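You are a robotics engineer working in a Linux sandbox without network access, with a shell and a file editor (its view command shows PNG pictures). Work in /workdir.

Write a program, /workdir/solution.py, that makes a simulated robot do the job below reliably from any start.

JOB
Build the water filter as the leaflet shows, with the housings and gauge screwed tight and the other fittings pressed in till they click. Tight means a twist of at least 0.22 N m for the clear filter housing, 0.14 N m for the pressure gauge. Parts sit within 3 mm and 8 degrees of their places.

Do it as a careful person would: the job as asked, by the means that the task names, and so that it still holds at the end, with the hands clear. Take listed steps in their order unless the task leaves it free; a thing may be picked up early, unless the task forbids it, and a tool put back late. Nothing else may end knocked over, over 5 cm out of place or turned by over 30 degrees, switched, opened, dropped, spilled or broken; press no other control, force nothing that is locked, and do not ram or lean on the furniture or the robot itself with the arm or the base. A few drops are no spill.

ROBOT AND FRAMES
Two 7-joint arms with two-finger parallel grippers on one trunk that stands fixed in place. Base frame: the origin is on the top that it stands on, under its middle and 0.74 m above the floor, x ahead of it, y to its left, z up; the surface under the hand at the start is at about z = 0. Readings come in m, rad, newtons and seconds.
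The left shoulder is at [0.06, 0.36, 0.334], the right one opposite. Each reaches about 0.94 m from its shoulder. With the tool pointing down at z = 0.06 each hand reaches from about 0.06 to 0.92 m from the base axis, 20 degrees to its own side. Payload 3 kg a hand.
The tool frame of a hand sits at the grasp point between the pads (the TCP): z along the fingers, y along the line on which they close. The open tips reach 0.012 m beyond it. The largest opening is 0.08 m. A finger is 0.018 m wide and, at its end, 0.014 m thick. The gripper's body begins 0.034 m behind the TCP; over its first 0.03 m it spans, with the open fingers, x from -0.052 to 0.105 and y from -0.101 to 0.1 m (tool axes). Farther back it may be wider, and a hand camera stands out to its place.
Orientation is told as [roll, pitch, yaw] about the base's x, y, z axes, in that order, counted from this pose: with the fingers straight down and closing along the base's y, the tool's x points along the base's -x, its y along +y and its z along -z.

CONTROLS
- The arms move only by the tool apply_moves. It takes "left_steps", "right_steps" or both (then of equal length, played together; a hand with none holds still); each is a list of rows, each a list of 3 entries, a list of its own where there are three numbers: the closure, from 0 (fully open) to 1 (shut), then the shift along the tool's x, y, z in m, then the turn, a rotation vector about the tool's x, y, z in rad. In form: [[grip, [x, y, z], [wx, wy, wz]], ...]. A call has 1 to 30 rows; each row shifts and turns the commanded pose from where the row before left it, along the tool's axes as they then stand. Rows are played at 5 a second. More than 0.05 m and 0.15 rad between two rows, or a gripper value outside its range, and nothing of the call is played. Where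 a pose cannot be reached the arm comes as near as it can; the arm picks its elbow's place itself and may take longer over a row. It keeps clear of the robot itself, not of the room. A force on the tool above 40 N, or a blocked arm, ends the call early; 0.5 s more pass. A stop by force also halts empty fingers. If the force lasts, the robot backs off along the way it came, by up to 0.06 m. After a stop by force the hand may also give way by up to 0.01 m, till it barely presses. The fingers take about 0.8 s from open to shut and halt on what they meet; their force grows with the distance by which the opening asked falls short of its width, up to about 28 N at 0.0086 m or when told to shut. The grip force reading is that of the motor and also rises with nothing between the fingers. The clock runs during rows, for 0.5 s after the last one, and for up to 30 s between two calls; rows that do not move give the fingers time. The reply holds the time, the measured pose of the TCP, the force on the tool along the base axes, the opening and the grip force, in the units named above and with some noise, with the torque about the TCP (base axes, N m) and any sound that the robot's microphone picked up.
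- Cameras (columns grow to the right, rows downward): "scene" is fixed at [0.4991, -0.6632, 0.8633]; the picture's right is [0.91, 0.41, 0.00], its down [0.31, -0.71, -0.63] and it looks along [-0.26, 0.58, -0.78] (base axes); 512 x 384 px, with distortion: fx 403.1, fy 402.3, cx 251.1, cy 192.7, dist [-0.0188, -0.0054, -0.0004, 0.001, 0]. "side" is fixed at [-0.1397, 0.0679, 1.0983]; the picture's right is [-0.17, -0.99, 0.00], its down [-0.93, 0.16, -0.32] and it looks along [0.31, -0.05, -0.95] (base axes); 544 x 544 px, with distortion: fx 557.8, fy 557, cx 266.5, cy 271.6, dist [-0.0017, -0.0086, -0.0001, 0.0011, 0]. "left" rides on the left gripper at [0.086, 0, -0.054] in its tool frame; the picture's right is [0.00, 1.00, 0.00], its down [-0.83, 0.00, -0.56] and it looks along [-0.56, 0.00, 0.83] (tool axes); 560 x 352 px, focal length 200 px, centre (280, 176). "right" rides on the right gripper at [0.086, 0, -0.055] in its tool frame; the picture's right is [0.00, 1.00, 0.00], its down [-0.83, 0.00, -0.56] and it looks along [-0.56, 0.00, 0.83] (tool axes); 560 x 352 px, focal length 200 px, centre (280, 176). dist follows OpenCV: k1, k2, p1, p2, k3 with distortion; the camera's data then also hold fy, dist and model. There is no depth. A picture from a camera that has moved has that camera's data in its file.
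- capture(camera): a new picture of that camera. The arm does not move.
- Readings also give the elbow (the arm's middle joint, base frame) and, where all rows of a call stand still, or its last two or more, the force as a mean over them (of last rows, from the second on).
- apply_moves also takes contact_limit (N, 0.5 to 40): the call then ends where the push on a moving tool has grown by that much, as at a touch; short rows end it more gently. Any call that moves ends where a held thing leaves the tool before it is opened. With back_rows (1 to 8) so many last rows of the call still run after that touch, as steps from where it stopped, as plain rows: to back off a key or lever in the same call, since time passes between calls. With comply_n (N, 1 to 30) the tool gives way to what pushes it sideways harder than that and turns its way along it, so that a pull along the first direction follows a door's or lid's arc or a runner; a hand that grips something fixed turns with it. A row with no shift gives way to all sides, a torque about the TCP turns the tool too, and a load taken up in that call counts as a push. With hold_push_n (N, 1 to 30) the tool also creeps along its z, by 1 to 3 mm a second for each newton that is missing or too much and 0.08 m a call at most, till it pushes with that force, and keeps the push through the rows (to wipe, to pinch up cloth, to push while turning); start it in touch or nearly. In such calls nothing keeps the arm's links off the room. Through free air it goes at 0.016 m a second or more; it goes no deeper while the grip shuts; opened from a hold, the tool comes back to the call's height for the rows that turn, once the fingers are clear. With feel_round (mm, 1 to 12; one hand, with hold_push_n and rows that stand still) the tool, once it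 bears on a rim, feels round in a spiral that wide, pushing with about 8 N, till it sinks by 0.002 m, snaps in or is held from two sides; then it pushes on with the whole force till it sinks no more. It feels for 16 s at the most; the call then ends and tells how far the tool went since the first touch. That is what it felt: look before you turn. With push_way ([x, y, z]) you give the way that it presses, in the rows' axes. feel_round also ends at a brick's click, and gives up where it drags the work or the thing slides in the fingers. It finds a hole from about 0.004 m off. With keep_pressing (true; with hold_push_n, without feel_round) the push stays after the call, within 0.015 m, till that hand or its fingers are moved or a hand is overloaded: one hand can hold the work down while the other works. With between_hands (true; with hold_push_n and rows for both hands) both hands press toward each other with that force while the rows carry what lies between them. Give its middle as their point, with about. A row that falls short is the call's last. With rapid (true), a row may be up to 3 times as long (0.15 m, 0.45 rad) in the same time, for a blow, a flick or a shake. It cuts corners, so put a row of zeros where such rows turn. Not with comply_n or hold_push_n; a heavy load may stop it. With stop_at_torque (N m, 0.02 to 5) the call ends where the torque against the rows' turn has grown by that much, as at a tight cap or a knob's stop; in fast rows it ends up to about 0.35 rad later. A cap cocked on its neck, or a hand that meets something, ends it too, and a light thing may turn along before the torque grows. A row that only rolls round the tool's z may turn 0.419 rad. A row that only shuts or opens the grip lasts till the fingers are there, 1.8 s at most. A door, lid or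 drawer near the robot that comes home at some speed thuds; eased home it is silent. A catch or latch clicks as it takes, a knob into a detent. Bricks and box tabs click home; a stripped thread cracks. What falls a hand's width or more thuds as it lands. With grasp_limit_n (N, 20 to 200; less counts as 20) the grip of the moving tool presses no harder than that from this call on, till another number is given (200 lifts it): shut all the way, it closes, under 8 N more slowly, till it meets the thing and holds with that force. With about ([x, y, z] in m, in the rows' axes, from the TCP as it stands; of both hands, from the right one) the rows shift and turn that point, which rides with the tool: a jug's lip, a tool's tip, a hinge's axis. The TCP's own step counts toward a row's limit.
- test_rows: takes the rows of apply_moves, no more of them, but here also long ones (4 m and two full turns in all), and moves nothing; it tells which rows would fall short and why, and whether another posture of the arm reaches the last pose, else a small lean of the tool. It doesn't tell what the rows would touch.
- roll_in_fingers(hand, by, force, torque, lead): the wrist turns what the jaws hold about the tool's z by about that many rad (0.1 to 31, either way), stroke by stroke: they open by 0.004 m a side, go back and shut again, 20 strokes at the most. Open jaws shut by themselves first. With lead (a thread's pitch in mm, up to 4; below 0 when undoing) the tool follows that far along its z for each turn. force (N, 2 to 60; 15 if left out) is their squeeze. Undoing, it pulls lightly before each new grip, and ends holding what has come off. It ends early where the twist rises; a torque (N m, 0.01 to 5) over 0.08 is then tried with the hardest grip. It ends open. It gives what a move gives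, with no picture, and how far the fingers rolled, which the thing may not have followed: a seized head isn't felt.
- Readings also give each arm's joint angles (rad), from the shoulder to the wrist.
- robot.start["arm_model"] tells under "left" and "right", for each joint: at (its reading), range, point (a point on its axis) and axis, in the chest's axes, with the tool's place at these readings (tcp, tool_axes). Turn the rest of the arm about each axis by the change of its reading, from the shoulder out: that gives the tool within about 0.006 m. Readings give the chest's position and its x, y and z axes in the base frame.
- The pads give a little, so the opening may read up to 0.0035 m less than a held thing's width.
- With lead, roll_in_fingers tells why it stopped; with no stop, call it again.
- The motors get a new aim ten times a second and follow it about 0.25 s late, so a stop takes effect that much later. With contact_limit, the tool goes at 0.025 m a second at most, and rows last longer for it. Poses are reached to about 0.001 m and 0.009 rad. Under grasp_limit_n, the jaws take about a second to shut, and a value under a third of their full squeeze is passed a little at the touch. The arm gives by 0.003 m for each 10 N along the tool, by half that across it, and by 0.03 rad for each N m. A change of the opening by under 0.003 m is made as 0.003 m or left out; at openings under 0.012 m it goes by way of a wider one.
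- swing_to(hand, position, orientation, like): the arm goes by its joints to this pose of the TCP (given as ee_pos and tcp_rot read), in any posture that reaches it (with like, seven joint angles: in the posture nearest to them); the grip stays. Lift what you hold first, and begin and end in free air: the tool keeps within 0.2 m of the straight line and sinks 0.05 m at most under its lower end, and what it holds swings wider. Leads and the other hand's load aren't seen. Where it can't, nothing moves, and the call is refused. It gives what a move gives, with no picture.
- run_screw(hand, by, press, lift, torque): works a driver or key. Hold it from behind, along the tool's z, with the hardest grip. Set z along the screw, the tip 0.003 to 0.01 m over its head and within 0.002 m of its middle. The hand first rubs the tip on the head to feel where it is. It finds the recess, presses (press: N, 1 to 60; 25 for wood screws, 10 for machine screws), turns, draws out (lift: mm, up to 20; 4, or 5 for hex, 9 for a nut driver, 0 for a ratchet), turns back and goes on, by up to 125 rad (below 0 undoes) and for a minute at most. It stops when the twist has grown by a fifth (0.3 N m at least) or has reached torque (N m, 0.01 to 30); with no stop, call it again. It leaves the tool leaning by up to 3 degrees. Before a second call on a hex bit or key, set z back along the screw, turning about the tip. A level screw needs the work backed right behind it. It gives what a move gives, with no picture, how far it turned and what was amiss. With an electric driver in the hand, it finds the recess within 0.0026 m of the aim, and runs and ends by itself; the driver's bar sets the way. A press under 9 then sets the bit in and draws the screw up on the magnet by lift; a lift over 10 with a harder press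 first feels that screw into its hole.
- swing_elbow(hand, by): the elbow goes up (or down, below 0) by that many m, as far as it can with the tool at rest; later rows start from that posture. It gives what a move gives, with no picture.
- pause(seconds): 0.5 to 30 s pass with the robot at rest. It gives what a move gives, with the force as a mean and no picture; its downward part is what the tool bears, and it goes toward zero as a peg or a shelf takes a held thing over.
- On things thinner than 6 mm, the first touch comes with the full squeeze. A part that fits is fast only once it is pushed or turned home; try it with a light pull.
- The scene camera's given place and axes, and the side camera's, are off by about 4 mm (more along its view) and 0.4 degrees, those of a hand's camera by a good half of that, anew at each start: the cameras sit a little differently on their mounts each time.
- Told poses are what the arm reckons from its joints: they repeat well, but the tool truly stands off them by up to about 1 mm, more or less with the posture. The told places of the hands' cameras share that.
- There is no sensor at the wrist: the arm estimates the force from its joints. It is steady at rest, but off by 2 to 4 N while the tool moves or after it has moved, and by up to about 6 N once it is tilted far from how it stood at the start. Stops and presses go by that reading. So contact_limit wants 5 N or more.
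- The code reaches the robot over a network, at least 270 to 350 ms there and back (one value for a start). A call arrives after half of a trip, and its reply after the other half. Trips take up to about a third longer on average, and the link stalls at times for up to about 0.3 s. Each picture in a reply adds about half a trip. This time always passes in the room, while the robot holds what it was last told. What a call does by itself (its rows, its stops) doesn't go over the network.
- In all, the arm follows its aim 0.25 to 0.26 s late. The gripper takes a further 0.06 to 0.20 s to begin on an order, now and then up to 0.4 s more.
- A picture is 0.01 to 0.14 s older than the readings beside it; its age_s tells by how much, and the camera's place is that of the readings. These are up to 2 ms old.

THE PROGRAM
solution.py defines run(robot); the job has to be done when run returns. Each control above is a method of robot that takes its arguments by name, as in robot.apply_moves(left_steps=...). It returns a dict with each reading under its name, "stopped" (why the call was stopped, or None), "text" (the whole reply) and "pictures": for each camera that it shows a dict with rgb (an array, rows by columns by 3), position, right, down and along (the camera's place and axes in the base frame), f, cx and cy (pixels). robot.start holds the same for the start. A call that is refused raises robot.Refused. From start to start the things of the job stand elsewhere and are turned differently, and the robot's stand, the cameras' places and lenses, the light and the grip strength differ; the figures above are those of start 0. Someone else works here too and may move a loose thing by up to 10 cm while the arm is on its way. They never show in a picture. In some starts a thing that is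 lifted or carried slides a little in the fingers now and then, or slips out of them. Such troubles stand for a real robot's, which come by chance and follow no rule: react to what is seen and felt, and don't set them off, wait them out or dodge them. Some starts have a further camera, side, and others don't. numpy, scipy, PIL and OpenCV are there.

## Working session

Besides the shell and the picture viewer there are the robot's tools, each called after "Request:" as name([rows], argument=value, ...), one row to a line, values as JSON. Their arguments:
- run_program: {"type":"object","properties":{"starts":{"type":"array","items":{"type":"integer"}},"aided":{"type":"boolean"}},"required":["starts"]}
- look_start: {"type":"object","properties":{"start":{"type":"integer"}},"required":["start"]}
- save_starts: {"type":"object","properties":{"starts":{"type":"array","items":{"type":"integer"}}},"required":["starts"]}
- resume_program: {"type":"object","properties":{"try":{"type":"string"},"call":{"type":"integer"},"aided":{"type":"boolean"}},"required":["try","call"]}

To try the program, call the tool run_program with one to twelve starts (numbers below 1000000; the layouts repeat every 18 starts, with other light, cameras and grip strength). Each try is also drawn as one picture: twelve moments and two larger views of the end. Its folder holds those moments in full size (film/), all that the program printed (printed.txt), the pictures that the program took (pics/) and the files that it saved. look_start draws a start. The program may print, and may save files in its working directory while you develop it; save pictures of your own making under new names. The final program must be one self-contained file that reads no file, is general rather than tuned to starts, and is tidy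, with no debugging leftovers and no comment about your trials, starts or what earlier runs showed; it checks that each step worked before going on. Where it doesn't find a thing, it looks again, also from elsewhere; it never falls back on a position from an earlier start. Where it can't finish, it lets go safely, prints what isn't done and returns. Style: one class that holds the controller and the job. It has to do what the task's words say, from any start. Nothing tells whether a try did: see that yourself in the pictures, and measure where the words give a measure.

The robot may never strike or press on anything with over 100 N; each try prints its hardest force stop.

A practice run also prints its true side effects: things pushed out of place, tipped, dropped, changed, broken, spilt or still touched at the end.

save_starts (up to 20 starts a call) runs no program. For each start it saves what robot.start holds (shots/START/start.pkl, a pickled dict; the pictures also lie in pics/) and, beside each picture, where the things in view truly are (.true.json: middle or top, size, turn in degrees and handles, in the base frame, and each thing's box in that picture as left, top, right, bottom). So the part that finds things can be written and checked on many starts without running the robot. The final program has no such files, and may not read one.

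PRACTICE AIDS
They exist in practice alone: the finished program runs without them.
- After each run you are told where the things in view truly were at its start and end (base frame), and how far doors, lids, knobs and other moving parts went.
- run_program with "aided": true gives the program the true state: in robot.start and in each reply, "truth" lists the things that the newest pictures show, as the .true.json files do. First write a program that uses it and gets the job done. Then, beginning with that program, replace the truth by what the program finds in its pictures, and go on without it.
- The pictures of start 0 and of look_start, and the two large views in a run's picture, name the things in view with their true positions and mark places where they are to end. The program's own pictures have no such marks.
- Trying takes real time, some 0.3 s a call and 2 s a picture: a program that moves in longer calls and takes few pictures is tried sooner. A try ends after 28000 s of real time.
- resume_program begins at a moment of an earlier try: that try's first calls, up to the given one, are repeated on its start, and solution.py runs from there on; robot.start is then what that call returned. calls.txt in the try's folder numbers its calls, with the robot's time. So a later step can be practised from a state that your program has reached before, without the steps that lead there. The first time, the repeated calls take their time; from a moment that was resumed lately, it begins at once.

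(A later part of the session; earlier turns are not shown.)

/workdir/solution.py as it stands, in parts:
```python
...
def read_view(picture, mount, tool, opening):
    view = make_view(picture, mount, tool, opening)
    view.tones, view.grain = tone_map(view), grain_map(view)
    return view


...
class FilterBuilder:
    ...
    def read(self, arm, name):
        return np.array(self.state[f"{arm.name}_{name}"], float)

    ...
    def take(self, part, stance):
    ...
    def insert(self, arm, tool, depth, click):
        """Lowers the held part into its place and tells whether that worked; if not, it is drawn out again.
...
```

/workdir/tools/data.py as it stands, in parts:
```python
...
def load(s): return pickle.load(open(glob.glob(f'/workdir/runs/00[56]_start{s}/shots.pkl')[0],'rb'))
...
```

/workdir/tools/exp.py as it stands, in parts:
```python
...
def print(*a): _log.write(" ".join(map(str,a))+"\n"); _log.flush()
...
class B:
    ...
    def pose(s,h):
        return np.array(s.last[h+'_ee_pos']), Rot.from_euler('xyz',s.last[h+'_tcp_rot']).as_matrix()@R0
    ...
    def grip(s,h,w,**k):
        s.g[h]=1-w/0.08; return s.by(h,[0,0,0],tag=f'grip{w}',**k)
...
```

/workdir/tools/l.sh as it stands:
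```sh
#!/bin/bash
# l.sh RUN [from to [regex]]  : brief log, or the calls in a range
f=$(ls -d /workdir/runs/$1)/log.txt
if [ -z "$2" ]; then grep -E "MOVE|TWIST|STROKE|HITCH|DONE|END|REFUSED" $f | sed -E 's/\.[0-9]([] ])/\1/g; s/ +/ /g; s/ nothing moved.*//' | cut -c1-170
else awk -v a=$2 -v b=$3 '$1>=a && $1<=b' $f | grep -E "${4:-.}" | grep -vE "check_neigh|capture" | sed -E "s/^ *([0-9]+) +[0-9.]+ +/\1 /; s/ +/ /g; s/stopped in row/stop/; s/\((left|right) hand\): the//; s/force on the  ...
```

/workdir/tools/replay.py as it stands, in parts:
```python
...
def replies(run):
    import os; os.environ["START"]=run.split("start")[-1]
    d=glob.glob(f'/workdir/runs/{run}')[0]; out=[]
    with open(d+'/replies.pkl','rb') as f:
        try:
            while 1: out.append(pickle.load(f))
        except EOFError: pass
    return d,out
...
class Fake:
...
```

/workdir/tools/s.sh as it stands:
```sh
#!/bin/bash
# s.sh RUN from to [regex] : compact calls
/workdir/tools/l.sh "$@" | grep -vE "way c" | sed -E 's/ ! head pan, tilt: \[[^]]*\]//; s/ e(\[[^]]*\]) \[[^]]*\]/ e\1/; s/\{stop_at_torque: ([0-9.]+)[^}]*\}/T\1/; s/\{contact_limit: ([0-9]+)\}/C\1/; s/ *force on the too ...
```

```bash
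cd /workdir/tools; cat fits.py; sed -n 200,338p ../src/34_search.py; ls /tmp/*.pkl | head -50 | tr '\n' ' '
```

```text
"""fits.py RUN...: replays runs with their own program and stores every refit call (for offline tuning)"""
import sys,os
from replay import *
def extract(run):
    d,R=replies(run); G={'__name__':'sol'}; exec(compile(open(d+'/solution.py').read(),d+'/solution.py','exec'),G); D=G['_D']; out=[]
    look=G['FilterBuilder'].look
    def look2(b,arm): v=look(b,arm); v.call=D.calls; return v
    G['FilterBuilder'].look=look2
    def hook(name):
        f=G[name]
        def g(kind,pose,views,*a,**k):
            who=sys._getframe(1).f_code.co_name; V=views if isinstance(views,list) else [views]
            if who!='fitted' and hasattr(V[0],'call'): out.append(dict(who=who,kind=kind,pose=pose,views=[(v.call,v.mount.error,v.tool,v.opening) for v in V],screens=[(t.kind,t.pose) for t in a[1]] if len(a)>1 and isinstance(a[1],list) else [],truth=D.truth,run=run))
            return f(kind,pose,views,*a,**k)
        G[name]=g
    hook('refit'); hook('refit_held')
    try: G['run'](Fake(R),False)
    except Done as e: print('diverged at',e,'of',len(R))
    pickle.dump(out,open(d+'/fits.pkl','wb'))
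_R={}
def cases(runs,**want):
    from lib import read_view,Record,make_thing,SHAPES,carry,length
    for run in runs:
      for d in sorted(glob.glob(f'/workdir/runs/{run}')):
        name=os.path.basename(d)
        if not os.path.exists(d+'/fits.pkl'): extract(name)
        R=replies(name)[1]
        for c in pickle.load(open(d+'/fits.pkl','rb')):
            if all(c[k] in (v if isinstance(v,(tuple,list)) else [v]) for k,v in want.items()):
                c=Record(**c); V=[]
                for n,err,tool,op in c.views:
                    p=list(dec(R[n][2])['pictures'].values())[0]; v=read_view(p,Record(error=err,doubt=3),tool,op); v.raw=p['rgb']; v.call=n; V.append(v)
                c.views=V; c.screens=[make_thing(*s) for s in c.screens]; mid=carry(c.pose,SHAPES[c.kind].middle)
                c.true=min([t for t in c.truth if c.kind in t['name']],key=lambda t:length(t['centre']-mid),default=None); c.call=V[-1].call
                yield c
if __name__=='__main__':
    for r in sys.argv[1:]: extract(r)
    for spread in spreads:
        stiffness, pull = np.eye(len(moved)), -moved
        for thing in things:
            thing.fit, thing.shown = 0.0, 1e-9
        for view, thing in sightings:
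            points, pixels, normals = trace(view, thing.shape, thing.pose, thing.screens)
            if len(points) < 4:
                continue
            offsets, clear = find_edges(view, pixels, normals, spread)
            rates, camera = pixel_rates(view, points, normals), camera_pose(view)
            slopes = np.hstack([rates, np.cross(points - carry(thing.pose, thing.shape.middle), rates)]) @ thing.leeway
            index = columns[id(thing)]
            if id(view.mount) in columns:
                turning = np.cross(points - camera[:3, 3], rates)
                slopes = np.hstack([slopes, -np.hstack([rates, turning]) @ leeway(*MOUNT_DOUBT, camera[:3, :3])])
                index = np.concatenate([index, columns[id(view.mount)]])
            weights = clear / (1 + (offsets / (0.6 * spread)) ** 2) ** 2 / (0.5 + spread) ** 2 * min(1, 150 / len(points))
            stiffness[np.ix_(index, index)] += slopes.T @ (slopes * weights[:, None])
            pull[index] += slopes.T @ (weights * offsets)
            zoom = np.linalg.norm(rates, axis=1) * MM
            thing.fit += np.sum(zoom * clear / (1 + (offsets / (0.8 + 0.3 * zoom)) ** 4))
            thing.shown += zoom.sum()
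        step = np.linalg.solve(stiffness, pull)
        moved += step
        for thing in things:
            change = thing.leeway @ step[columns[id(thing)]]
            thing.pose = shifted(turned(thing.pose, turn(change[3:]), carry(thing.pose, thing.shape.middle)), change[:3])
            thing.fit /= thing.shown
        for mount in mounts:
            change = leeway(*MOUNT_DOUBT) @ step[columns[id(mount)]]
            mount.error = mount.error @ frame(change[:3], turn(change[3:]))


def make_thing(kind, pose, play=None, screens=()):
    return Record(kind=kind, shape=SHAPES[kind], pose=pose, leeway=play, screens=list(screens), fit=0.0, shown=0.0)


def middle_of(thing):
    return carry(thing.pose, thing.shape.middle)


def room_round(things, points, enough=0.03):
    """Distances from points to the nearest of the things, as far as they are under `enough`."""
    room = np.full(len(points), enough)
    for thing in things:
        own = local(thing.pose, points)
        near = np.flatnonzero(np.all(np.abs(own - thing.shape.middle) < thing.shape.half + enough, 1))
        if len(near):
            room[near] = np.minimum(room[near], clearance(thing.shape, own[near]))
    return room


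def best_views(views, place, count=5):
    ranked = sorted(views, key=lambda view: length(camera_pose(view)[:3, 3] - place) + (not in_sight(view, place[None])[0]))
    return ranked[:count]


def socket_feet(kind, things):
    """Where the foot of a fitting is when it stands in one of the boards' sockets."""
    stem, radius = STEMS.get(kind, (0, 0))
    return [carry(thing.pose, np.array([x, y, top - stem]) * MM) for thing in things
            for x, y, top, bore in SOCKETS.get(thing.kind, ()) if 0 < bore - radius < 1]


def likely_poses(kind, things, dice):
    """Guesses for the things whose colour alone does not give them away."""
    if kind == "leaflet":
        return [frame((x, y, 0), turn(yaw * Z)) for x, y, yaw in dice.uniform((0.45, -0.2, -1.75), (0.75, 0.3, -1.4), (600, 3))]
    return [frame(foot, turn(spin * Z) @ turn(0.06 * Y)) for foot in socket_feet(kind, things)
            for spin in np.arange(0, 2 * math.pi, 0.1) if kind == "spout"]


def resting(kind, others):
    """A rating of how natural poses are for a thing at rest, and the leeway that it has there."""
    feet = np.reshape(socket_feet(kind, others), (-1, 1, 3))
    twins = np.reshape(twins_of(kind, others), (-1, 1, 3))
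    apart = 0.22 if kind in SOCKETS else 0.02 if kind == "ring" else 0.045

    def natural(poses):
        foot, middles = foot_of(kind, poses), poses[:, :3, :3] @ SHAPES[kind].middle + poses[:, :3, 3]
        floor, upright = floor_under(middles, others), poses[:, 2, 2] > 0.98
        afloat = np.clip(foot - floor - 0.018, 0, 0.005) + np.maximum(-0.002 - foot, 0)
        averted = (poses[:, 0, 1] < 0.7) * (kind in FURNITURE[1:])
        propped = (middles[:, 2] > floor + 0.04) * ~upright * (kind == "spout")
        socketed = np.exp(-np.sum((poses[:, :3, 3] - feet) ** 2, 2) / 0.003 ** 2).sum(0) * upright
        taken = np.sum(np.linalg.norm(middles - twins, axis=2) < apart, 0)
        return 0.03 * (poses[:, 2, 2] > 0.99) + 0.3 * socketed - 0.4 * propped - 20 * afloat - averted - taken

    return natural, leeway((0.01, 0.01, 0), 0.05 * Z) if kind in FURNITURE else leeway(0.004, 0.15)


def settle(kind, poses, views, others, dice, prior=None):
    """The thing at the best pose to be reached from the guesses, with a `score` of about 1 if it is there."""
    def rate(poses):
        return rate_poses(kind, poses, views) + natural(poses)

    natural, play = prior or resting(kind, others)
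    views = best_views(views, carry(poses.mean(0), SHAPES[kind].middle), 10 if kind == "leaflet" else 5)
    found = [make_thing(kind, pose, play, others) for pose in climb(kind, poses, rate, dice)]
    for thing in found:
        refine([(view, thing) for view in views])
        overlap = np.mean(room_round(others, carry(thing.pose, probes(kind).hull)) < -0.003)
        halo = middle_of(thing) + 1.2 * thing.shape.reach * np.array([level(k * math.pi / 8) for k in range(16)])
        alike = np.mean([TONE_TABLE[probes(kind).main_colour][tones_at(view, halo)] for view in views])
        evidence = rate(thing.pose[None])[0] + thing.fit - 0.4 * alike
        thing.score = evidence / CLEAR_SCORE.get(kind, 1.75) - min(0.3, 2 * overlap)
    return max(found, key=lambda thing: thing.score)


def search(kind, views, low, high, others, dice, hints=(), tries=6):
    """Looks for a thing within an area, first at the hinted poses. Gives the best match, or None."""
    found = [settle(kind, np.array(hints), views, others, dice)] if len(hints) else []
    for spots, votes in itertools.islice(patches(kind, views, low, high, others), tries):
        if any(thing.score > 0.9 for thing in found):
            break
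        found.append(settle(kind, scatter(kind, spots, votes, 600, others, dice), views, others, dice))
    best = max(found, key=lambda thing: thing.score, default=None)
    if best:
        again = scatter(kind, middle_of(best)[None], np.ones(1), 900 if best.score < 1 else 200, others, dice)
        flips = [best.pose @ turned(np.eye(4), turn(math.pi * axis), best.shape.middle + slide * MM * Z)
                 for axis in ([Z] if kind in FURNITURE else [X, Y, Z, unit(X + Z), unit(X - Z)])
                 for slide in (-14, -9, -4, 0, 4)]
        best = settle(kind, np.concatenate([again, flips, [best.pose]]), views, others, dice)
    return best


def pad_sighting(view):
    """The open fingers in their own camera's picture: they show how that camera sits on its mount."""
    pads = Record(shape=PAD_LINES, pose=view.tool, leeway=leeway(1e-4, 0), screens=[])
    return Record(**{**vars(view), "free": np.ones_like(view.free)}), pads


def table_edge(views, origin, outward, span):
    """How far from the origin the wooden top ends in one direction, judged over a strip to the left of that line."""
    steps = np.arange(0, 0.6, 0.004)
    spots = origin + steps[:, None, None] * outward + np.linspace(0, span, 40)[:, None] * np.cross(Z, outward)
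    tones = np.array([tones_at(view, spots) for view in views])
    wooden = (TONE_TABLE["wood"] + TONE_TABLE["orange"])[tones] - 0.3 * (tones != UNSEEN)
    return steps[np.argmax(np.cumsum(wooden.sum((0, 2))))]
/tmp/cols.pkl /tmp/h1.pkl /tmp/h2.pkl /tmp/snap_019_start0_95.pkl /tmp/snap_019_start10_284.pkl /tmp/snap_019_start10_286.pkl /tmp/snap_019_start11_492.pkl /tmp/snap_019_start11_496.pkl /tmp/world1.pkl 
```

```bash
cd /workdir/tools; export OMP_NUM_THREADS=1; cat > heldset.py <<'F'
"""heldset.py RUN...: stores every held look (with the grip as it was at the take) in RUN/held.pkl"""
import sys,os
from replay import *
def extract(run):
    d,R=replies(run); G={'__name__':'sol'}; exec(compile(open(d+'/solution.py').read(),d+'/solution.py','exec'),G); D=G['_D']; out=[]; S={}
    B=G['FilterBuilder']; take,insert,f=B.take,B.insert,G['refit_held']
    def take2(b,part,st):
        try: take(b,part,st)
        finally: S.update(grip=st.arm.grip and st.arm.grip.pose.copy(),was=part.pose.copy(),touched=0,n=0,at=D.calls)
    def insert2(*a): S['touched']+=1; return insert(*a)
    def g(kind,pose,v,*a):
        t=f(kind,pose,v,*a); S['n']+=1
        mid=G['carry'](pose,G['SHAPES'][kind].middle)
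        out.append(dict(S,run=run,call=D.calls,kind=kind,pose=pose,found=t.pose,err=v.mount.error,tool=v.tool,opening=v.opening,pic=list(R[D.calls][2]['pictures'].values())[0],
            true=min([x for x in D.truth if kind in x['name']],key=lambda x:np.linalg.norm(x['centre']-mid),default=None)))
        return t
    B.take,B.insert,G['refit_held']=take2,insert2,g
    try: G['run'](Fake(R),False)
    except Done as e: print('diverged at',e,'of',len(R))
    pickle.dump(out,open(d+'/held.pkl','wb'))
def cases(glb,kinds=None):
    from lib import read_view,Record
    for f in sorted(glob.glob(f'/workdir/runs/{glb}/held.pkl')):
        for c in pickle.load(open(f,'rb')):
            if kinds and c['kind'] not in kinds: continue
            c=Record(**c); p={**c.pic,'rgb':cv2.imdecode(c.pic['rgb'],1)}
            c.get=lambda c=c,p=p: (lambda v: (setattr(v,'raw',p['rgb']),v)[1])(read_view(p,Record(error=c.err,doubt=3),c.tool,c.opening))
            yield c
if __name__=='__main__':
    for r in sys.argv[1:]: extract(r)
F
(cd ../runs; ls -d 018_* 019_*) | timeout 570 xargs -P2 -n1 python heldset.py; ls ../runs/*/held.pkl | wc -l
```

```text
Not done: spout (there is no way to get the spout to its place).
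Not done: housing, housing, elbow, gauge, stopper, knob, spout (there is no way to get the housing to its place).
The left arm is not clear yet: the housing needs another stance.
Not done: elbow, gauge, stopper, knob, spout (the elbow is not where it was).
Not done: housing, housing, elbow, gauge, stopper, knob, spout (the base is nowhere to be seen).
Not done: housing, housing, elbow, gauge, stopper, knob, spout (the fingers met something beside the housing).
Not done: housing, housing, housing, elbow, gauge, stopper, knob, spout (the fingers met something beside the housing).
Not done: spout (there is no way to get the spout to its place).
Not done: housing, elbow, gauge, stopper, knob, spout (the base is nowhere to be seen).
Not done: ring, cream, black, green, housing, housing, housing, elbow, gauge, stopper, knob, spout (there is no way to get the ring to its place).
10/workdir/runs/018_start1/solution.py:1782: UserWarning: Gimbal lock detected. Setting third angle to zero since it is not possible to uniquely determine all angles.
  self.travel(stance)
```

```bash
cd /workdir/tools; export OMP_NUM_THREADS=1; (cd ../runs; for d in 019_*; do [ -f $d/held.pkl ] || echo $d; done) > /tmp/todo; nohup sh -c "cat /tmp/todo | xargs -P2 -n1 python heldset.py" >/tmp/held.log 2>&1 &
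sleep 1; ./s.sh 019_start17 318 473 "MOVE|prior|fitted|HITCH|stop|search|feel|approach" | grep -v "^[0-9]* \. [lr] [0-9]* \[" | cut -c1-135
```

```text
318 MOVE elbow left [331.3 517.0 22.2] tilt28 op45 c5.1 -> left [352.4 343.5 44.1] tilt66 op55 c10.2 w37 z34 gc1.1 cpu82 real1514
322 approach elbow s1.27 f0.79 d[0.9 -0.2 -0.0] [347.2 516.8 13.2] err[1.2 -0.2 0.2] tilt 90.5/90 yaw 98.4/-81.0
324 approach elbow s1.29 f0.82 d[0.0 0.1 0.0] [347.2 516.9 13.1] err[1.2 -0.1 0.1] tilt 89.5/90 yaw 98.8/-81.0
330 prior elbow [345.3 339.2 179.7] err[0.3 0.2 -0.3] tilt 0.2/1 yaw 119.9/-49.0
330 fitted elbow s0.60 f0.34 d[0.0 -0.1 0.0] [345.3 339.1 179.8] err[0.3 0.1 -0.2] tilt 0.2/1 yaw 119.9/-49.0
330 fitted elbow s0.77 f0.42 d[-0.1 -0.3 0.1] [342.2 337.1 181.8] err[-2.8 -1.9 1.8] tilt 11.7/1 yaw 120.2/-49.0 ALT
332 prior elbow [345.3 339.2 55.2] err[0.3 0.2 -0.8] tilt 0.2/1 yaw 119.9/-49.0
332 fitted elbow s0.59 f0.36 d[-0.1 -0.2 0.1] [345.2 339.1 55.3] err[0.2 0.1 -0.7] tilt 0.1/1 yaw 120.0/-49.0
332 fitted elbow s0.92 f0.52 d[-0.2 -0.5 0.1] [342.3 337.0 57.6] err[-2.7 -2.0 1.6] tilt 11.4/1 yaw 120.2/-49.0 ALT
332 HITCH elbow needs another stance 
332 MOVE elbow held -> left [360.4 322.2 44.1] tilt54 op55 c11.0 w37 z34 gc1.1 cpu86 real1559
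335 prior elbow [360.2 331.6 179.3] err[0.2 2.6 1.3] tilt 0.2/12 yaw -0.0/-169.0
335 fitted elbow s0.96 f0.54 d[0.1 0.0 -0.0] [360.3 331.7 179.3] err[0.3 2.7 1.3] tilt 0.2/12 yaw -0.1/-169.0
335 fitted elbow s1.06 f0.55 d[0.1 -0.1 -0.0] [360.3 332.6 179.1] err[0.3 3.6 1.1] tilt 2.3/12 yaw 0.2/-169.0 ALT
337 prior elbow [360.1 331.5 55.0] err[0.1 2.5 1.0] tilt 0.0/12 yaw 0.0/-169.0
337 fitted elbow s1.08 f0.57 d[0.0 0.0 -0.0] [360.1 331.6 54.9] err[0.1 2.6 0.9] tilt 0.1/12 yaw 0.0/-169.0
338 . l 9 C8 [361.8 322.3 57.7] e[0.5 -0.5 14.1] op 36.4 ! stop 6
339 . l 5 C8 [361.7 322.2 57.7] e[0.4 -0.6 14.2] op 36.4 ! stop 2
340 . l 5 {hold_push_n: 9, feel_round: 4} [365.3 323.7 48.0] e[3.6 1.5 -9.7] op 36.3 ! the left tool went since the first touch: [0.003
341 HITCH elbow did not go in 
341 MOVE elbow held -> left [355.3 416.7 43.6] tilt54 op55 c13.1 w37 z34 gc1.1 cpu91 real1609
344 prior elbow [355.3 426.3 179.2] err[0.3 4.3 1.2] tilt 0.2/18 yaw 0.1/-169.0
344 fitted elbow s1.02 f0.57 d[0.1 0.1 -0.0] [355.4 426.4 179.2] err[0.4 4.4 1.2] tilt 0.3/18 yaw -0.0/-169.0
344 HITCH stopper is not where it was 
344 search stopper snan f0.00 [350.4 333.4 23.4] err[-1.6 -49.6 2.4] tilt 7.1/0
344 search stopper snan f0.00 [345.2 426.4 23.4] err[-6.8 43.4 2.4] tilt 2.4/0
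344 search stopper snan f0.00 [345.9 424.6 23.3] err[-6.1 41.6 2.3] tilt 7.8/0
350 search stopper s1.09 f0.67 [349.9 387.4 20.1] err[-2.1 4.4 -0.9] tilt 23.3/0
350 MOVE elbow held -> left [355.3 416.5 43.6] tilt54 op55 c15.1 w37 z34 gc1.1 cpu96 real1647
353 prior elbow [355.2 425.9 178.9] err[0.2 2.9 1.9] tilt 0.1/20 yaw 0.1/-168.0
353 fitted elbow s0.56 f0.25 d[-0.0 -0.0 0.0] [355.2 425.9 179.0] err[0.2 2.9 2.0] tilt 0.1/20 yaw 0.2/-168.0
353 fitted elbow s0.98 f0.56 d[-0.2 -0.4 -0.1] [355.0 427.7 174.4] err[0.0 4.7 -2.6] tilt 2.5/20 yaw 0.6/-168.0 ALT
354 HITCH elbow slipped out of the fingers 
363 search elbow s1.00 f0.60 [433.9 425.7 14.2] err[0.9 -0.3 -1.8] tilt 92.7/90 yaw -38.5/142.0
363 MOVE elbow left [443.6 438.0 24.8] tilt33 op55 c3.0 -> left [336.2 433.9 44.2] tilt60 op55 c14.9 w37 z35 gc1.1 cpu110 real1697
366 HITCH stopper is not where it was 
373 search stopper s1.04 f0.71 [353.0 382.5 18.8] err[1.0 -0.5 -2.2] tilt 3.2/0
373 MOVE elbow left [443.6 438.0 24.8] tilt33 op55 c3.0 -> left [336.2 433.9 44.2] tilt60 op55 c16.9 w37 z35 gc1.1 cpu124 real1741
376 approach elbow s1.07 f0.68 d[0.7 0.0 -0.0] [434.5 425.8 17.0] err[1.5 -0.2 1.0] tilt 92.3/90 yaw -38.0/142.0
378 approach elbow s0.48 f0.38 d[0.0 -0.0 -0.0] [434.5 425.7 16.9] err[98.5 -23.3 0.9] tilt 92.0/90 yaw -37.8/141.0
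378 HITCH elbow is not where it was 
386 search elbow s0.89 f0.53 [336.2 449.8 14.4] err[0.2 0.8 -1.6] tilt 82.7/90 yaw -40.2/141.0
386 MOVE elbow left [345.9 460.7 27.8] tilt29 op55 c2.5 -> left [355.1 418.0 44.7] tilt54 op55 c18.1 w37 z35 gc1.1 cpu139 real1793
389 approach elbow s1.06 f0.64 d[1.8 0.0 -0.0] [338.0 449.8 16.6] err[2.0 0.8 0.6] tilt 82.9/90 yaw -39.7/141.0
391 approach elbow s0.88 f0.56 d[0.1 0.3 -0.0] [338.1 450.1 16.7] err[2.1 1.1 0.7] tilt 82.9/90 yaw -39.9/141.0
399 prior elbow [355.4 425.8 179.0] err[0.4 -1.2 2.0] tilt 0.2/7 yaw -0.3/180.0
399 fitted elbow s0.54 f0.24 d[-0.0 -0.0 -0.0] [355.3 425.8 179.0] err[0.3 -1.2 2.0] tilt 0.3/7 yaw -0.3/180.0
399 fitted elbow s1.10 f0.58 d[0.0 -0.2 -0.1] [355.4 427.8 178.8] err[0.4 0.8 1.8] tilt 1.8/7 yaw -0.7/180.0 ALT
401 prior elbow [355.9 426.6 54.6] err[0.9 1.6 1.6] tilt 0.5/6 yaw 0.1/-179.0
401 fitted elbow s1.11 f0.63 d[-0.1 0.2 -0.0] [355.8 426.8 54.6] err[0.8 1.8 1.6] tilt 0.4/6 yaw 0.2/-179.0
401 fitted elbow s1.26 f0.84 d[-0.4 -0.5 0.1] [355.6 426.0 51.7] err[0.6 1.0 -1.3] tilt 5.2/6 yaw 0.6/-179.0 ALT
402 . l 9 C8 [356.2 416.0 59.5] e[1.1 0.2 14.7] op 35.7 ! stop 6
403 . l 5 C8 [356.0 415.7 59.4] e[0.9 0.0 14.6] op 35.7 ! stop 3
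404 . l 5 {hold_push_n: 9, feel_round: 4} [352.3 416.3 46.0] e[-3.7 0.6 -13.4] op 35.6 ! the left tool went since the first touch: [-0.
405 MOVE elbow left [355.1 426.0 42.3] tilt30 op55 c0.8 -> left [193.0 61.0 68.5] tilt30 op55 c0.6 final w37 z33 gc0.0 cpu140 real1887
408 approach elbow s0.27 f0.23 d[0.5 1.1 0.0] [355.5 427.1 28.9] err[1.5 -22.9 12.9] tilt 0.1/90 yaw -0.0/169.0
408 HITCH elbow is not where it was 
415 search elbow s1.03 f0.60 [353.9 448.4 14.0] err[-0.1 -1.6 -2.0] tilt 93.0/90 yaw -10.9/169.0
415 MOVE elbow left [356.8 463.8 25.1] tilt33 op55 c3.1 -> left [336.2 433.9 44.2] tilt60 op55 c22.9 w37 z35 gc1.1 cpu154 real1924
418 HITCH stopper is not where it was 
426 search stopper s1.08 f0.74 [357.2 384.0 18.6] err[0.2 -0.0 -2.4] tilt 2.4/0
426 MOVE elbow left [356.8 463.8 25.1] tilt33 op55 c3.1 -> left [336.2 433.9 44.2] tilt60 op55 c24.9 w37 z35 gc1.1 cpu173 real2000
429 approach elbow s1.08 f0.64 d[0.9 1.1 -0.0] [354.8 449.4 17.2] err[0.8 -0.6 1.2] tilt 92.8/90 yaw -10.7/169.0
431 approach elbow s1.00 f0.64 d[-0.1 0.0 0.0] [354.7 449.5 17.2] err[0.7 -0.5 1.2] tilt 92.1/90 yaw -10.2/169.0
437 prior elbow [336.2 425.8 179.2] err[0.2 0.8 0.2] tilt 0.2/2 yaw 179.6/4.0
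437 fitted elbow s0.69 f0.44 d[-0.0 -0.6 0.1] [336.2 425.2 179.4] err[0.2 0.2 0.4] tilt 0.5/2 yaw 179.5/4.0
437 fitted elbow s1.23 f0.75 d[0.8 0.2 -0.1] [337.0 421.9 178.3] err[1.0 -3.1 -0.7] tilt 8.9/2 yaw -179.9/4.0 ALT
439 prior elbow [335.8 426.2 54.8] err[0.8 -1.8 0.8] tilt 0.1/3 yaw -179.7/3.0
439 fitted elbow s1.27 f0.80 d[0.0 0.3 -0.0] [335.9 426.4 54.7] err[0.9 -1.6 0.7] tilt 0.0/3 yaw -179.4/3.0
439 fitted elbow s1.36 f0.86 d[0.1 0.2 -0.1] [335.9 427.0 54.7] err[0.9 -1.0 0.7] tilt 2.1/3 yaw -178.4/3.0 ALT
439 HITCH grey board is not where it was 
445 MOVE elbow held -> left [370.9 326.1 44.0] tilt55 op55 c30.1 w37 z35 gc1.1 cpu178 real2092
448 prior elbow [362.0 329.9 179.1] err[-1.0 -0.1 0.1] tilt 0.2/3 yaw 60.0/-117.0
448 fitted elbow s1.27 f0.82 d[0.5 -0.3 -0.1] [362.5 329.6 179.0] err[-0.5 -0.4 -0.0] tilt 0.1/3 yaw 60.1/-117.0
450 prior elbow [362.4 331.0 54.8] err[-0.6 0.0 -0.2] tilt 0.1/3 yaw 59.9/-118.0
450 fitted elbow s1.31 f0.86 d[-0.0 0.1 -0.1] [362.4 331.1 54.7] err[-0.6 0.1 -0.3] tilt 0.1/3 yaw 60.1/-118.0
451 . l 9 C8 [371.5 327.4 55.9] e[-0.0 -0.0 12.0] op 36.3 ! stop 7
453 MOVE elbow right [363.3 331.7 48.6] tilt10 op55 c1.1 -> right [193.0 61.0 75.0] tilt10 op55 c1.0 final w37 z39 gc1.0 cpu179 real213
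458 approach elbow s1.25 f0.79 d[0.1 -0.8 0.0] [363.3 330.9 28.7] err[-1.7 -0.1 -0.3] tilt 0.3/0 yaw 60.5/-118.0
460 approach elbow s1.22 f0.77 d[-0.7 0.3 0.1] [362.6 331.2 27.6] err[-2.4 0.2 -1.4] tilt 0.7/0 yaw 61.2/-118.0
467 prior elbow [192.7 60.7 174.9] err[-2.3 -5.3 -1.1] tilt 0.3/2 yaw 152.1/-28.0
467 fitted elbow s0.76 f0.41 d[-0.0 0.4 -0.3] [192.7 61.0 174.6] err[-2.3 -5.0 -1.4] tilt 0.6/2 yaw 152.1/-28.0
467 fitted elbow s1.11 f0.73 d[-0.3 0.3 -0.2] [193.0 62.1 174.1] err[-2.0 -3.9 -1.9] tilt 1.3/2 yaw 151.7/-28.0 ALT
469 prior elbow [191.5 61.7 81.6] err[-2.5 -3.3 -2.4] tilt 0.3/1 yaw 151.9/-27.0
469 fitted elbow s1.00 f0.65 d[0.1 -0.1 0.2] [191.6 61.6 81.8] err[-2.4 -3.4 -2.2] tilt 0.3/1 yaw 151.9/-27.0
470 . r 9 C8 [191.3 59.5 85.8] e[0.6 -0.1 9.5] op 36.0 ! stop 8
471 . r 4 C8 [190.3 59.4 84.9] e[-0.4 -0.2 8.5] op 36.0 ! stop 3
472 . r 5 {hold_push_n: 26, feel_round: 4} [188.8 55.3 72.0] e[-1.5 -4.1 -12.9] op 36.1 ! the right tool went since the first touch: [-
473 MOVE gauge left [268.9 -197.4 43.9] tilt30 op58 c0.6 -> left [252.4 28.3 76.2] tilt30 op58 c0.5 final w40 z36 gc0.5 cpu181 real2212
```

```bash
cd /workdir/tools; sleep 330; ls ../runs/*/held.pkl | wc -l; ./s.sh 019_start11 303 414 "MOVE|prior|fitted|HITCH|stop|search|feel|approach|left the" | grep -vE "^[0-9]* \. [lr] [0-9]* \[[^!]*$" | cut -c1-135
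```

```text
12
303 MOVE elbow left [354.6 170.2 24.4] tilt15 op59 c0.4 -> left [438.5 282.5 24.0] tilt11 op59 c24.8 w43 z19 gc2.5 cpu60 real1457
307 approach elbow s1.14 f0.66 d[-0.1 0.5 -0.0] [353.6 171.8 17.0] err[0.6 0.8 1.0] tilt 94.7/90 yaw -52.0/128.0
309 approach elbow s1.27 f0.70 d[-0.1 -0.2 -0.0] [353.5 171.6 16.9] err[0.5 0.6 0.9] tilt 94.3/90 yaw -51.7/128.0
312 HITCH fingers did not get the elbow 
321 search elbow s1.01 f0.60 [374.0 184.9 16.0] err[1.0 -0.1 0.0] tilt 92.1/90 yaw -29.8/150.0
321 MOVE elbow right [374.9 181.7 22.4] tilt0 op62 c0.1 -> right [438.8 280.7 22.0] tilt2 op62 c28.7 w46 z17 gc2.5 cpu69 real1502
324 approach elbow s1.16 f0.65 d[-0.3 -0.9 -0.0] [373.7 183.9 17.0] err[0.7 -1.1 1.0] tilt 92.3/90 yaw -29.4/150.0
326 approach elbow s1.23 f0.67 d[0.0 -0.3 -0.2] [373.7 183.7 17.0] err[0.7 -1.3 1.0] tilt 92.5/90 yaw -28.7/150.0
331 . r swing [413.3 242.9 153.5] op 0.0 dq0.28 ! heard: thud stopped  held thing left the tool
331 HITCH elbow slipped out of the fingers 
340 search elbow s1.04 f0.64 [431.4 304.3 17.0] err[-0.6 0.3 1.0] tilt 92.6/90 yaw 46.0/-133.0
340 MOVE elbow left [420.7 314.6 24.2] tilt27 op55 c3.3 -> left [356.0 328.3 44.1] tilt66 op55 c16.0 w37 z34 gc1.1 cpu80 real1558
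343 approach elbow s1.21 f0.73 d[0.5 -0.6 -0.0] [431.9 303.6 16.8] err[-0.1 -0.4 0.8] tilt 92.1/90 yaw 46.6/-133.0
345 approach elbow s1.22 f0.76 d[-0.1 0.1 0.1] [431.8 303.7 16.9] err[-0.2 -0.3 0.9] tilt 90.5/90 yaw 46.9/-133.0
350 . l swing [424.4 263.7 156.9] op 0.0 dq1.35 ! heard: thud stopped  held thing left the tool
350 HITCH elbow slipped out of the fingers 
358 search elbow s1.00 f0.60 [534.2 277.6 9.2] err[-0.8 -0.4 1.2] tilt 90.5/90 yaw 96.1/-83.0
358 MOVE elbow right [519.6 276.0 16.7] tilt25 op55 c2.9 -> right [365.5 320.7 44.1] tilt66 op55 c19.0 w37 z34 gc1.1 cpu91 real1614
362 approach elbow s1.28 f0.78 d[1.7 -0.4 -0.0] [535.9 277.2 8.5] err[0.9 -0.8 0.5] tilt 90.0/90 yaw 96.6/-83.0
364 approach elbow s1.27 f0.78 d[0.0 0.2 -0.2] [535.9 277.3 8.3] err[0.9 -0.7 0.3] tilt 90.0/90 yaw 96.7/-83.0
370 prior elbow [358.5 324.4 150.3] err[0.5 -0.6 -0.7] tilt 0.1/0 yaw 59.9/-116.0
370 fitted elbow s0.99 f0.59 d[-0.1 0.1 0.1] [358.4 324.5 150.4] err[0.4 -0.5 -0.6] tilt 0.1/0 yaw 60.1/-116.0
370 fitted elbow s1.20 f0.73 d[0.3 0.4 -0.0] [356.4 326.2 147.4] err[-1.6 1.2 -3.6] tilt 8.8/0 yaw 59.6/-116.0 ALT
370 HITCH elbow needs another stance 
370 MOVE elbow held -> right [365.1 320.5 48.0] tilt57 op55 c19.9 w37 z38 gc1.1 cpu94 real1660
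373 prior elbow [359.7 324.6 179.5] err[-0.3 0.6 -4.5] tilt 0.2/9 yaw 60.0/-115.0
373 fitted elbow s1.19 f0.74 d[-0.4 0.2 0.1] [359.3 324.8 179.6] err[-0.7 0.8 -4.4] tilt 0.2/9 yaw 59.9/-115.0
375 prior elbow [359.0 324.4 55.5] err[-1.0 1.4 -4.5] tilt 0.2/9 yaw 60.2/-115.0
375 fitted elbow s1.24 f0.77 d[0.2 -0.0 0.0] [359.2 324.4 55.5] err[-0.8 1.4 -4.5] tilt 0.2/9 yaw 60.3/-115.0
376 . r 9 C8 [365.6 320.2 55.3] e[0.3 -0.1 7.4] op 36.3 ! stop 9
377 . r 3 C8 [365.6 319.8 55.4] e[0.2 -0.4 7.5] op 36.3 ! stop 3
378 . r 5 {hold_push_n: 9, feel_round: 4} [362.8 317.6 46.1] e[-2.8 -2.2 -9.3] op 36.5 ! the right tool went since the first touch: [-0
379 MOVE elbow right [358.9 324.5 49.4] tilt10 op55 c0.5 -> right [479.8 -62.9 75.0] tilt10 op55 c3.3 final w37 z39 gc1.0 cpu94 real170
382 HITCH stopper is not where it was 
389 search stopper s1.05 f0.70 [336.4 226.7 19.3] err[0.4 -0.3 -1.7] tilt 1.9/0
389 HITCH elbow is not where it was 
396 search elbow s1.08 f0.68 [360.7 318.2 29.1] err[-0.3 0.2 0.1] tilt 1.3/0 yaw 69.6/-110.0
396 MOVE elbow right [360.7 318.2 47.4] tilt10 op55 c0.5 -> right [479.8 -62.9 75.0] tilt10 op55 c3.3 final w37 z39 gc1.0 cpu96 real174
400 approach elbow s1.24 f0.76 d[0.6 -0.5 -0.0] [361.2 317.6 27.5] err[0.2 -0.4 -1.5] tilt 0.4/0 yaw 69.1/-110.0
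402 approach elbow s1.23 f0.77 d[-0.1 -0.1 -0.1] [361.1 317.6 27.4] err[0.1 -0.4 -1.6] tilt 0.5/0 yaw 68.8/-110.0
408 prior elbow [479.3 -63.6 175.0] err[1.3 0.4 -0.0] tilt 0.1/4 yaw -21.0/159.0
408 fitted elbow s0.90 f0.50 d[-0.1 -0.0 -0.1] [479.2 -63.7 174.9] err[1.2 0.3 -0.1] tilt 0.2/4 yaw -21.0/159.0
408 fitted elbow s1.25 f0.81 d[0.1 0.9 -0.3] [479.2 -63.2 173.5] err[1.2 0.8 -1.5] tilt 3.4/4 yaw -21.4/159.0 ALT
410 prior elbow [480.6 -63.8 81.4] err[1.6 2.2 -1.6] tilt 0.3/1 yaw -21.3/159.0
410 fitted elbow s1.26 f0.80 d[-0.3 -0.0 -0.4] [480.3 -63.8 81.0] err[1.3 2.2 -2.0] tilt 0.3/1 yaw -21.4/159.0
411 . r 9 C8 [481.2 -62.3 86.7] e[0.1 1.0 9.8] op 36.2 ! stop 8
412 . r 4 C8 [481.2 -62.5 86.8] e[0.1 0.8 10.0] op 36.2 ! stop 3
413 . r 5 {hold_push_n: 26, feel_round: 4} [481.1 -61.0 74.5] e[-0.1 1.5 -12.3] op 36.2 ! the right tool went since the first touch: [-
414 MOVE gauge left [248.6 -329.6 43.9] tilt30 op58 c0.9 -> left [415.5 -39.3 75.7] tilt30 op58 c0.6 final w40 z36 gc0.5 cpu98 real1829
```

```bash
cd /workdir/tools; ./s.sh 019_start11 345 350;  ./s.sh 019_start14 319 423 "MOVE|prior|fitted|HITCH|stop|search|feel|approach|left the" | grep -vE "^[0-9]* \. [lr] [0-9]* \[[^!]*$" | cut -c1-135; grep -h -B12 "left the tool" ../runs/01[89]*/log.txt | grep -E "MOVE|left the tool" | cut -c1-170 | sed -E 's/ +/ /g; s/\[[^]]*\]//g'
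```

```text
345 approach elbow s1.22 f0.76 d[-0.1 0.1 0.1] [431.8 303.7 16.9] err[-0.2 -0.3 0.9] tilt 90.5/90 yaw 46.9/-133.0
346 . l 11 C8 [420.6 313.1 24.6] op 54.7 
347 . l 1 [420.4 313.2 24.6] op 36.5 
348 . l 3 [420.6 313.4 49.1] op 36.5 
349 . l 3 [420.7 313.7 169.3] op 36.5 
350 . l swing [424.4 263.7 156.9] op 0.0 dq1.35 ! heard: thud stopped  held thing left the tool
350 HITCH elbow slipped out of the fingers 
319 MOVE elbow left [508.9 281.7 20.2] tilt7 op55 c1.0 -> left [373.2 -227.8 27.0] tilt15 op55 c15.0 w37 z32 gc2.0 cpu69 real1508
323 approach elbow s0.99 f0.59 d[-1.3 -0.1 -0.0] [495.9 289.1 12.4] err[-0.1 0.1 0.4] tilt 98.9/97 yaw -125.2/55.0
325 approach elbow s1.15 f0.67 d[-1.0 0.9 -0.0] [494.9 290.1 10.4] err[-1.1 1.1 -1.6] tilt 98.1/97 yaw -125.7/55.0
331 prior elbow [366.0 -237.9 136.1] err[-3.0 -4.9 -5.9] tilt 90.1/87 yaw -35.1/143.0
331 fitted elbow s0.38 f0.15 d[-0.1 -0.0 0.1] [365.9 -237.9 136.2] err[-3.1 -4.9 -5.8] tilt 90.2/87 yaw -35.2/143.0
331 fitted elbow s0.59 f0.31 d[-0.6 0.3 0.2] [364.9 -238.3 132.0] err[-4.1 -5.3 -10.0] tilt 89.2/87 yaw -35.7/143.0 ALT
333 prior elbow [365.9 -238.8 31.6] err[-3.1 -5.8 -5.4] tilt 90.0/86 yaw -35.1/143.0
333 fitted elbow s0.41 f0.19 d[-0.0 -0.0 0.0] [365.9 -238.8 31.7] err[-3.1 -5.8 -5.3] tilt 90.1/86 yaw -35.2/143.0
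333 fitted elbow s0.70 f0.40 d[-0.8 0.6 -0.0] [365.9 -237.0 28.9] err[-3.1 -4.0 -8.1] tilt 91.3/86 yaw -35.9/143.0 ALT
335 MOVE elbow right [375.5 -224.5 24.4] tilt54 op55 c2.8 -> right [372.0 227.4 46.0] tilt36 op55 c9.7 w37 z36 gc0.3 cpu84 real1569
340 approach elbow s0.42 f0.19 d[1.6 -0.7 -0.0] [367.6 -238.7 17.1] err[-3.4 -3.7 1.1] tilt 90.0/90 yaw -34.9/141.0
340 HITCH elbow is not where it was 
347 search elbow s0.94 f0.53 [371.1 -235.7 15.2] err[0.1 -0.7 -0.8] tilt 85.6/90 yaw -39.5/141.0
347 MOVE elbow right [381.4 -223.7 26.8] tilt50 op55 c1.4 -> right [372.0 227.4 46.0] tilt36 op55 c11.7 w37 z36 gc0.3 cpu99 real1617
350 approach elbow s1.01 f0.58 d[-0.2 -0.0 -0.0] [370.9 -235.7 16.9] err[-0.1 -0.7 0.9] tilt 85.7/90 yaw -39.2/141.0
352 approach elbow s1.03 f0.60 d[0.1 0.7 -0.0] [371.0 -235.0 16.9] err[0.0 0.0 0.9] tilt 86.0/90 yaw -39.0/141.0
358 prior elbow [365.7 231.5 209.3] err[1.7 -0.5 0.3] tilt 0.1/5 yaw 60.1/-117.0
358 fitted elbow s0.62 f0.35 d[-0.1 0.0 0.2] [365.6 231.6 209.4] err[1.6 -0.4 0.4] tilt 0.2/5 yaw 60.1/-117.0
358 fitted elbow s0.80 f0.49 d[-0.5 -0.5 0.1] [359.5 234.3 209.0] err[-4.5 2.3 0.0] tilt 1.9/5 yaw 60.6/-117.0 ALT
360 prior elbow [365.8 231.1 55.6] err[-4.2 2.1 0.6] tilt 0.3/3 yaw 59.9/-118.0
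360 fitted elbow s0.76 f0.56 d[-0.0 -0.2 -0.3] [365.8 230.9 55.3] err[-4.2 1.9 0.3] tilt 0.6/3 yaw 60.0/-118.0
360 fitted elbow s0.85 f0.63 d[-0.5 -0.4 0.5] [367.5 229.4 55.1] err[-2.5 0.4 0.1] tilt 4.7/3 yaw 60.4/-118.0 ALT
360 HITCH grey board is not where it was 
369 MOVE elbow held -> right [384.6 228.5 46.4] tilt38 op55 c16.8 w37 z36 gc0.3 cpu104 real1714
372 prior elbow [371.6 234.6 179.4] err[-4.4 1.6 0.4] tilt 0.2/1 yaw 59.7/-120.0
372 fitted elbow s0.92 f0.58 d[0.0 -0.2 -0.2] [371.7 234.4 179.1] err[-4.3 1.4 0.1] tilt 0.5/1 yaw 59.8/-120.0
372 HITCH stopper is not where it was 
379 search stopper s1.04 f0.71 [404.9 297.0 22.3] err[-0.1 -0.0 1.3] tilt 1.7/0
379 MOVE elbow held -> right [384.6 228.6 46.6] tilt39 op55 c18.9 w37 z37 gc0.3 cpu109 real1776
381 . r swing [389.0 224.2 199.5] op 0.0 dq0.09 ! heard: thud stopped  held thing left the tool
381 HITCH elbow slipped out of the fingers 
389 search elbow s1.04 f0.61 [316.5 311.8 17.5] err[0.5 -0.2 1.5] tilt 89.5/90 yaw -175.5/4.0
389 MOVE elbow right [317.0 304.8 25.4] tilt30 op46 c6.7 -> right [416.3 81.9 67.4] tilt60 op54 c20.9 w38 z27 gc2.5 cpu121 real1828
393 approach elbow s1.27 f0.76 d[-0.6 -1.0 -0.0] [315.9 310.8 16.6] err[-0.1 -1.2 0.6] tilt 89.0/90 yaw -175.8/4.0
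395 approach elbow s1.14 f0.74 d[-0.1 0.1 -0.1] [315.8 310.9 16.5] err[-0.2 -1.1 0.5] tilt 88.8/90 yaw -176.1/4.0
401 prior elbow [412.5 74.0 149.8] err[0.5 0.0 0.8] tilt 0.2/1 yaw 155.5/-24.0
401 fitted elbow s1.19 f0.73 d[-0.3 -0.4 0.1] [412.2 73.6 149.9] err[0.2 -0.4 0.9] tilt 0.2/1 yaw 155.5/-24.0
401 fitted elbow s1.26 f0.80 d[0.3 0.3 0.4] [412.3 72.9 146.4] err[0.3 -1.1 -2.6] tilt 0.3/1 yaw 156.8/-24.0 ALT
403 prior elbow [412.8 72.7 81.9] err[0.8 -0.3 0.9] tilt 0.2/1 yaw 155.4/-24.0
403 fitted elbow s1.12 f0.61 d[-0.1 0.1 -0.0] [412.8 72.8 81.8] err[0.8 -0.2 0.8] tilt 0.2/1 yaw 155.5/-24.0
405 MOVE elbow right [412.5 73.0 72.6] tilt15 op55 c2.4 -> right [430.0 72.4 67.6] tilt15 op55 c3.8 final w37 z32 gc0.0 cpu122 real1892
409 approach elbow s0.79 f0.44 d[1.1 1.2 -0.0] [413.6 74.3 60.1] err[1.6 1.3 4.1] tilt 0.7/0 yaw 155.4/-24.0
411 approach elbow s0.68 f0.38 d[0.9 0.2 -0.0] [414.5 74.5 60.1] err[2.5 1.5 4.1] tilt 0.4/0 yaw 155.7/-24.0
417 prior elbow [430.0 71.7 174.7] err[1.0 -2.3 4.7] tilt 0.2/1 yaw 21.0/-159.0
417 fitted elbow s0.70 f0.38 d[-0.0 -0.1 -0.4] [430.0 71.6 174.3] err[1.0 -2.4 4.3] tilt 0.2/1 yaw 21.0/-159.0
417 fitted elbow s1.23 f0.78 d[-0.4 -0.0 0.3] [428.6 74.3 170.1] err[-0.4 0.3 0.1] tilt 1.0/1 yaw 20.9/-159.0 ALT
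419 prior elbow [430.8 71.9 81.0] err[0.8 -1.1 1.0] tilt 0.1/3 yaw 20.5/-159.0
419 fitted elbow s0.97 f0.57 d[-0.1 -0.2 -0.3] [430.7 71.7 80.7] err[0.7 -1.3 0.7] tilt 0.0/3 yaw 20.5/-159.0
419 fitted elbow s1.16 f0.75 d[-0.6 -0.1 -0.1] [429.7 73.1 80.3] err[-0.3 0.1 0.3] tilt 4.5/3 yaw 20.5/-159.0 ALT
420 . r 9 C8 [430.4 71.4 84.5] e[-0.5 -0.1 12.4] op 36.3 ! stop 7
421 . r 5 C8 [430.6 71.3 84.5] e[-0.3 -0.1 12.4] op 36.3 ! stop 3
422 . r 5 {hold_push_n: 26, feel_round: 4} [430.8 70.4 71.7] e[0.2 -0.9 -12.8] op 36.3 ! the right tool went since the first touch: [-0
423 MOVE gauge left [249.0 -309.5 43.9] tilt30 op58 c0.9 -> left [365.3 47.6 75.8] tilt30 op58 c1.0 final w40 z36 gc0.5 cpu123 real1993
 173 259.1 . l swing  e  F  Mz -0.11 op 0.0 dq1.49 ! stopped (left hand): the held thing left the 
 170 262.4 . r 4  e  F  Mz 0.16 op 0.0 ! stopped in row 4 (right hand): the held thing left the t
 207 319.0 . l swing  e  F  Mz -0.19 op 0.0 dq0.46 ! heard: thud stopped (left hand): the held th
 227 355.0 . l 5  e  F  Mz -0.24 op 0.0 ! stopped in row 4 (left hand): the held thing left the t
 81 134.2 . l swing  e  F  Mz 0.29 op 0.0 dq1.43 ! stopped (left hand): the held thing left the t
 168 272.6 . r 3  e  F  Mz -0.09 op 9.6 ! stopped in row 3 (right hand): the held thing left the t
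 783 1579.5 MOVE spout held -> right  tilt25 op27 c21.6 w9 tips121 gc2.0 cpu57 real4397
 785 1585.4 . r swing  e  F  Mz -0.33 op 0.0 dq0.03 ! heard: thud stopped (right hand): the
 37 85.3 . r 3  e  F  Mz -0.01 op 0.0 ! stopped in row 3 (right hand): the held thing left the t
 331 778.5 . r swing  e  F  Mz -0.08 op 0.0 dq0.28 ! heard: thud stopped (right hand): the held 
 350 823.2 . l swing  e  F  Mz -0.08 op 0.0 dq1.35 ! heard: thud stopped (left hand): the held t
 379 876.8 MOVE elbow held -> right  tilt39 op55 c18.9 w37 z37 gc0.3 cpu109 real1776
 381 889.4 . r swing  e  F  Mz 0.23 op 0.0 dq0.09 ! heard: thud stopped (right hand): the h
 354 816.6 . l 3  e  F  Mz 0.38 op 0.0 ! stopped in row 3 (left hand): the held thing left the tool; 
 144 267.1 . r swing  e  F  Mz 0.02 op 0.0 dq1.67 ! stopped (right hand): the held thing left the
 171 309.9 . r 3  e  F  Mz 0.16 op 0.0 ! stopped in row 3 (right hand): the held thing left the tool
 267 608.1 . l swing  e  F  Mz -0.05 op 0.0 dq2.15 ! heard: thud stopped (left hand): the hel
```

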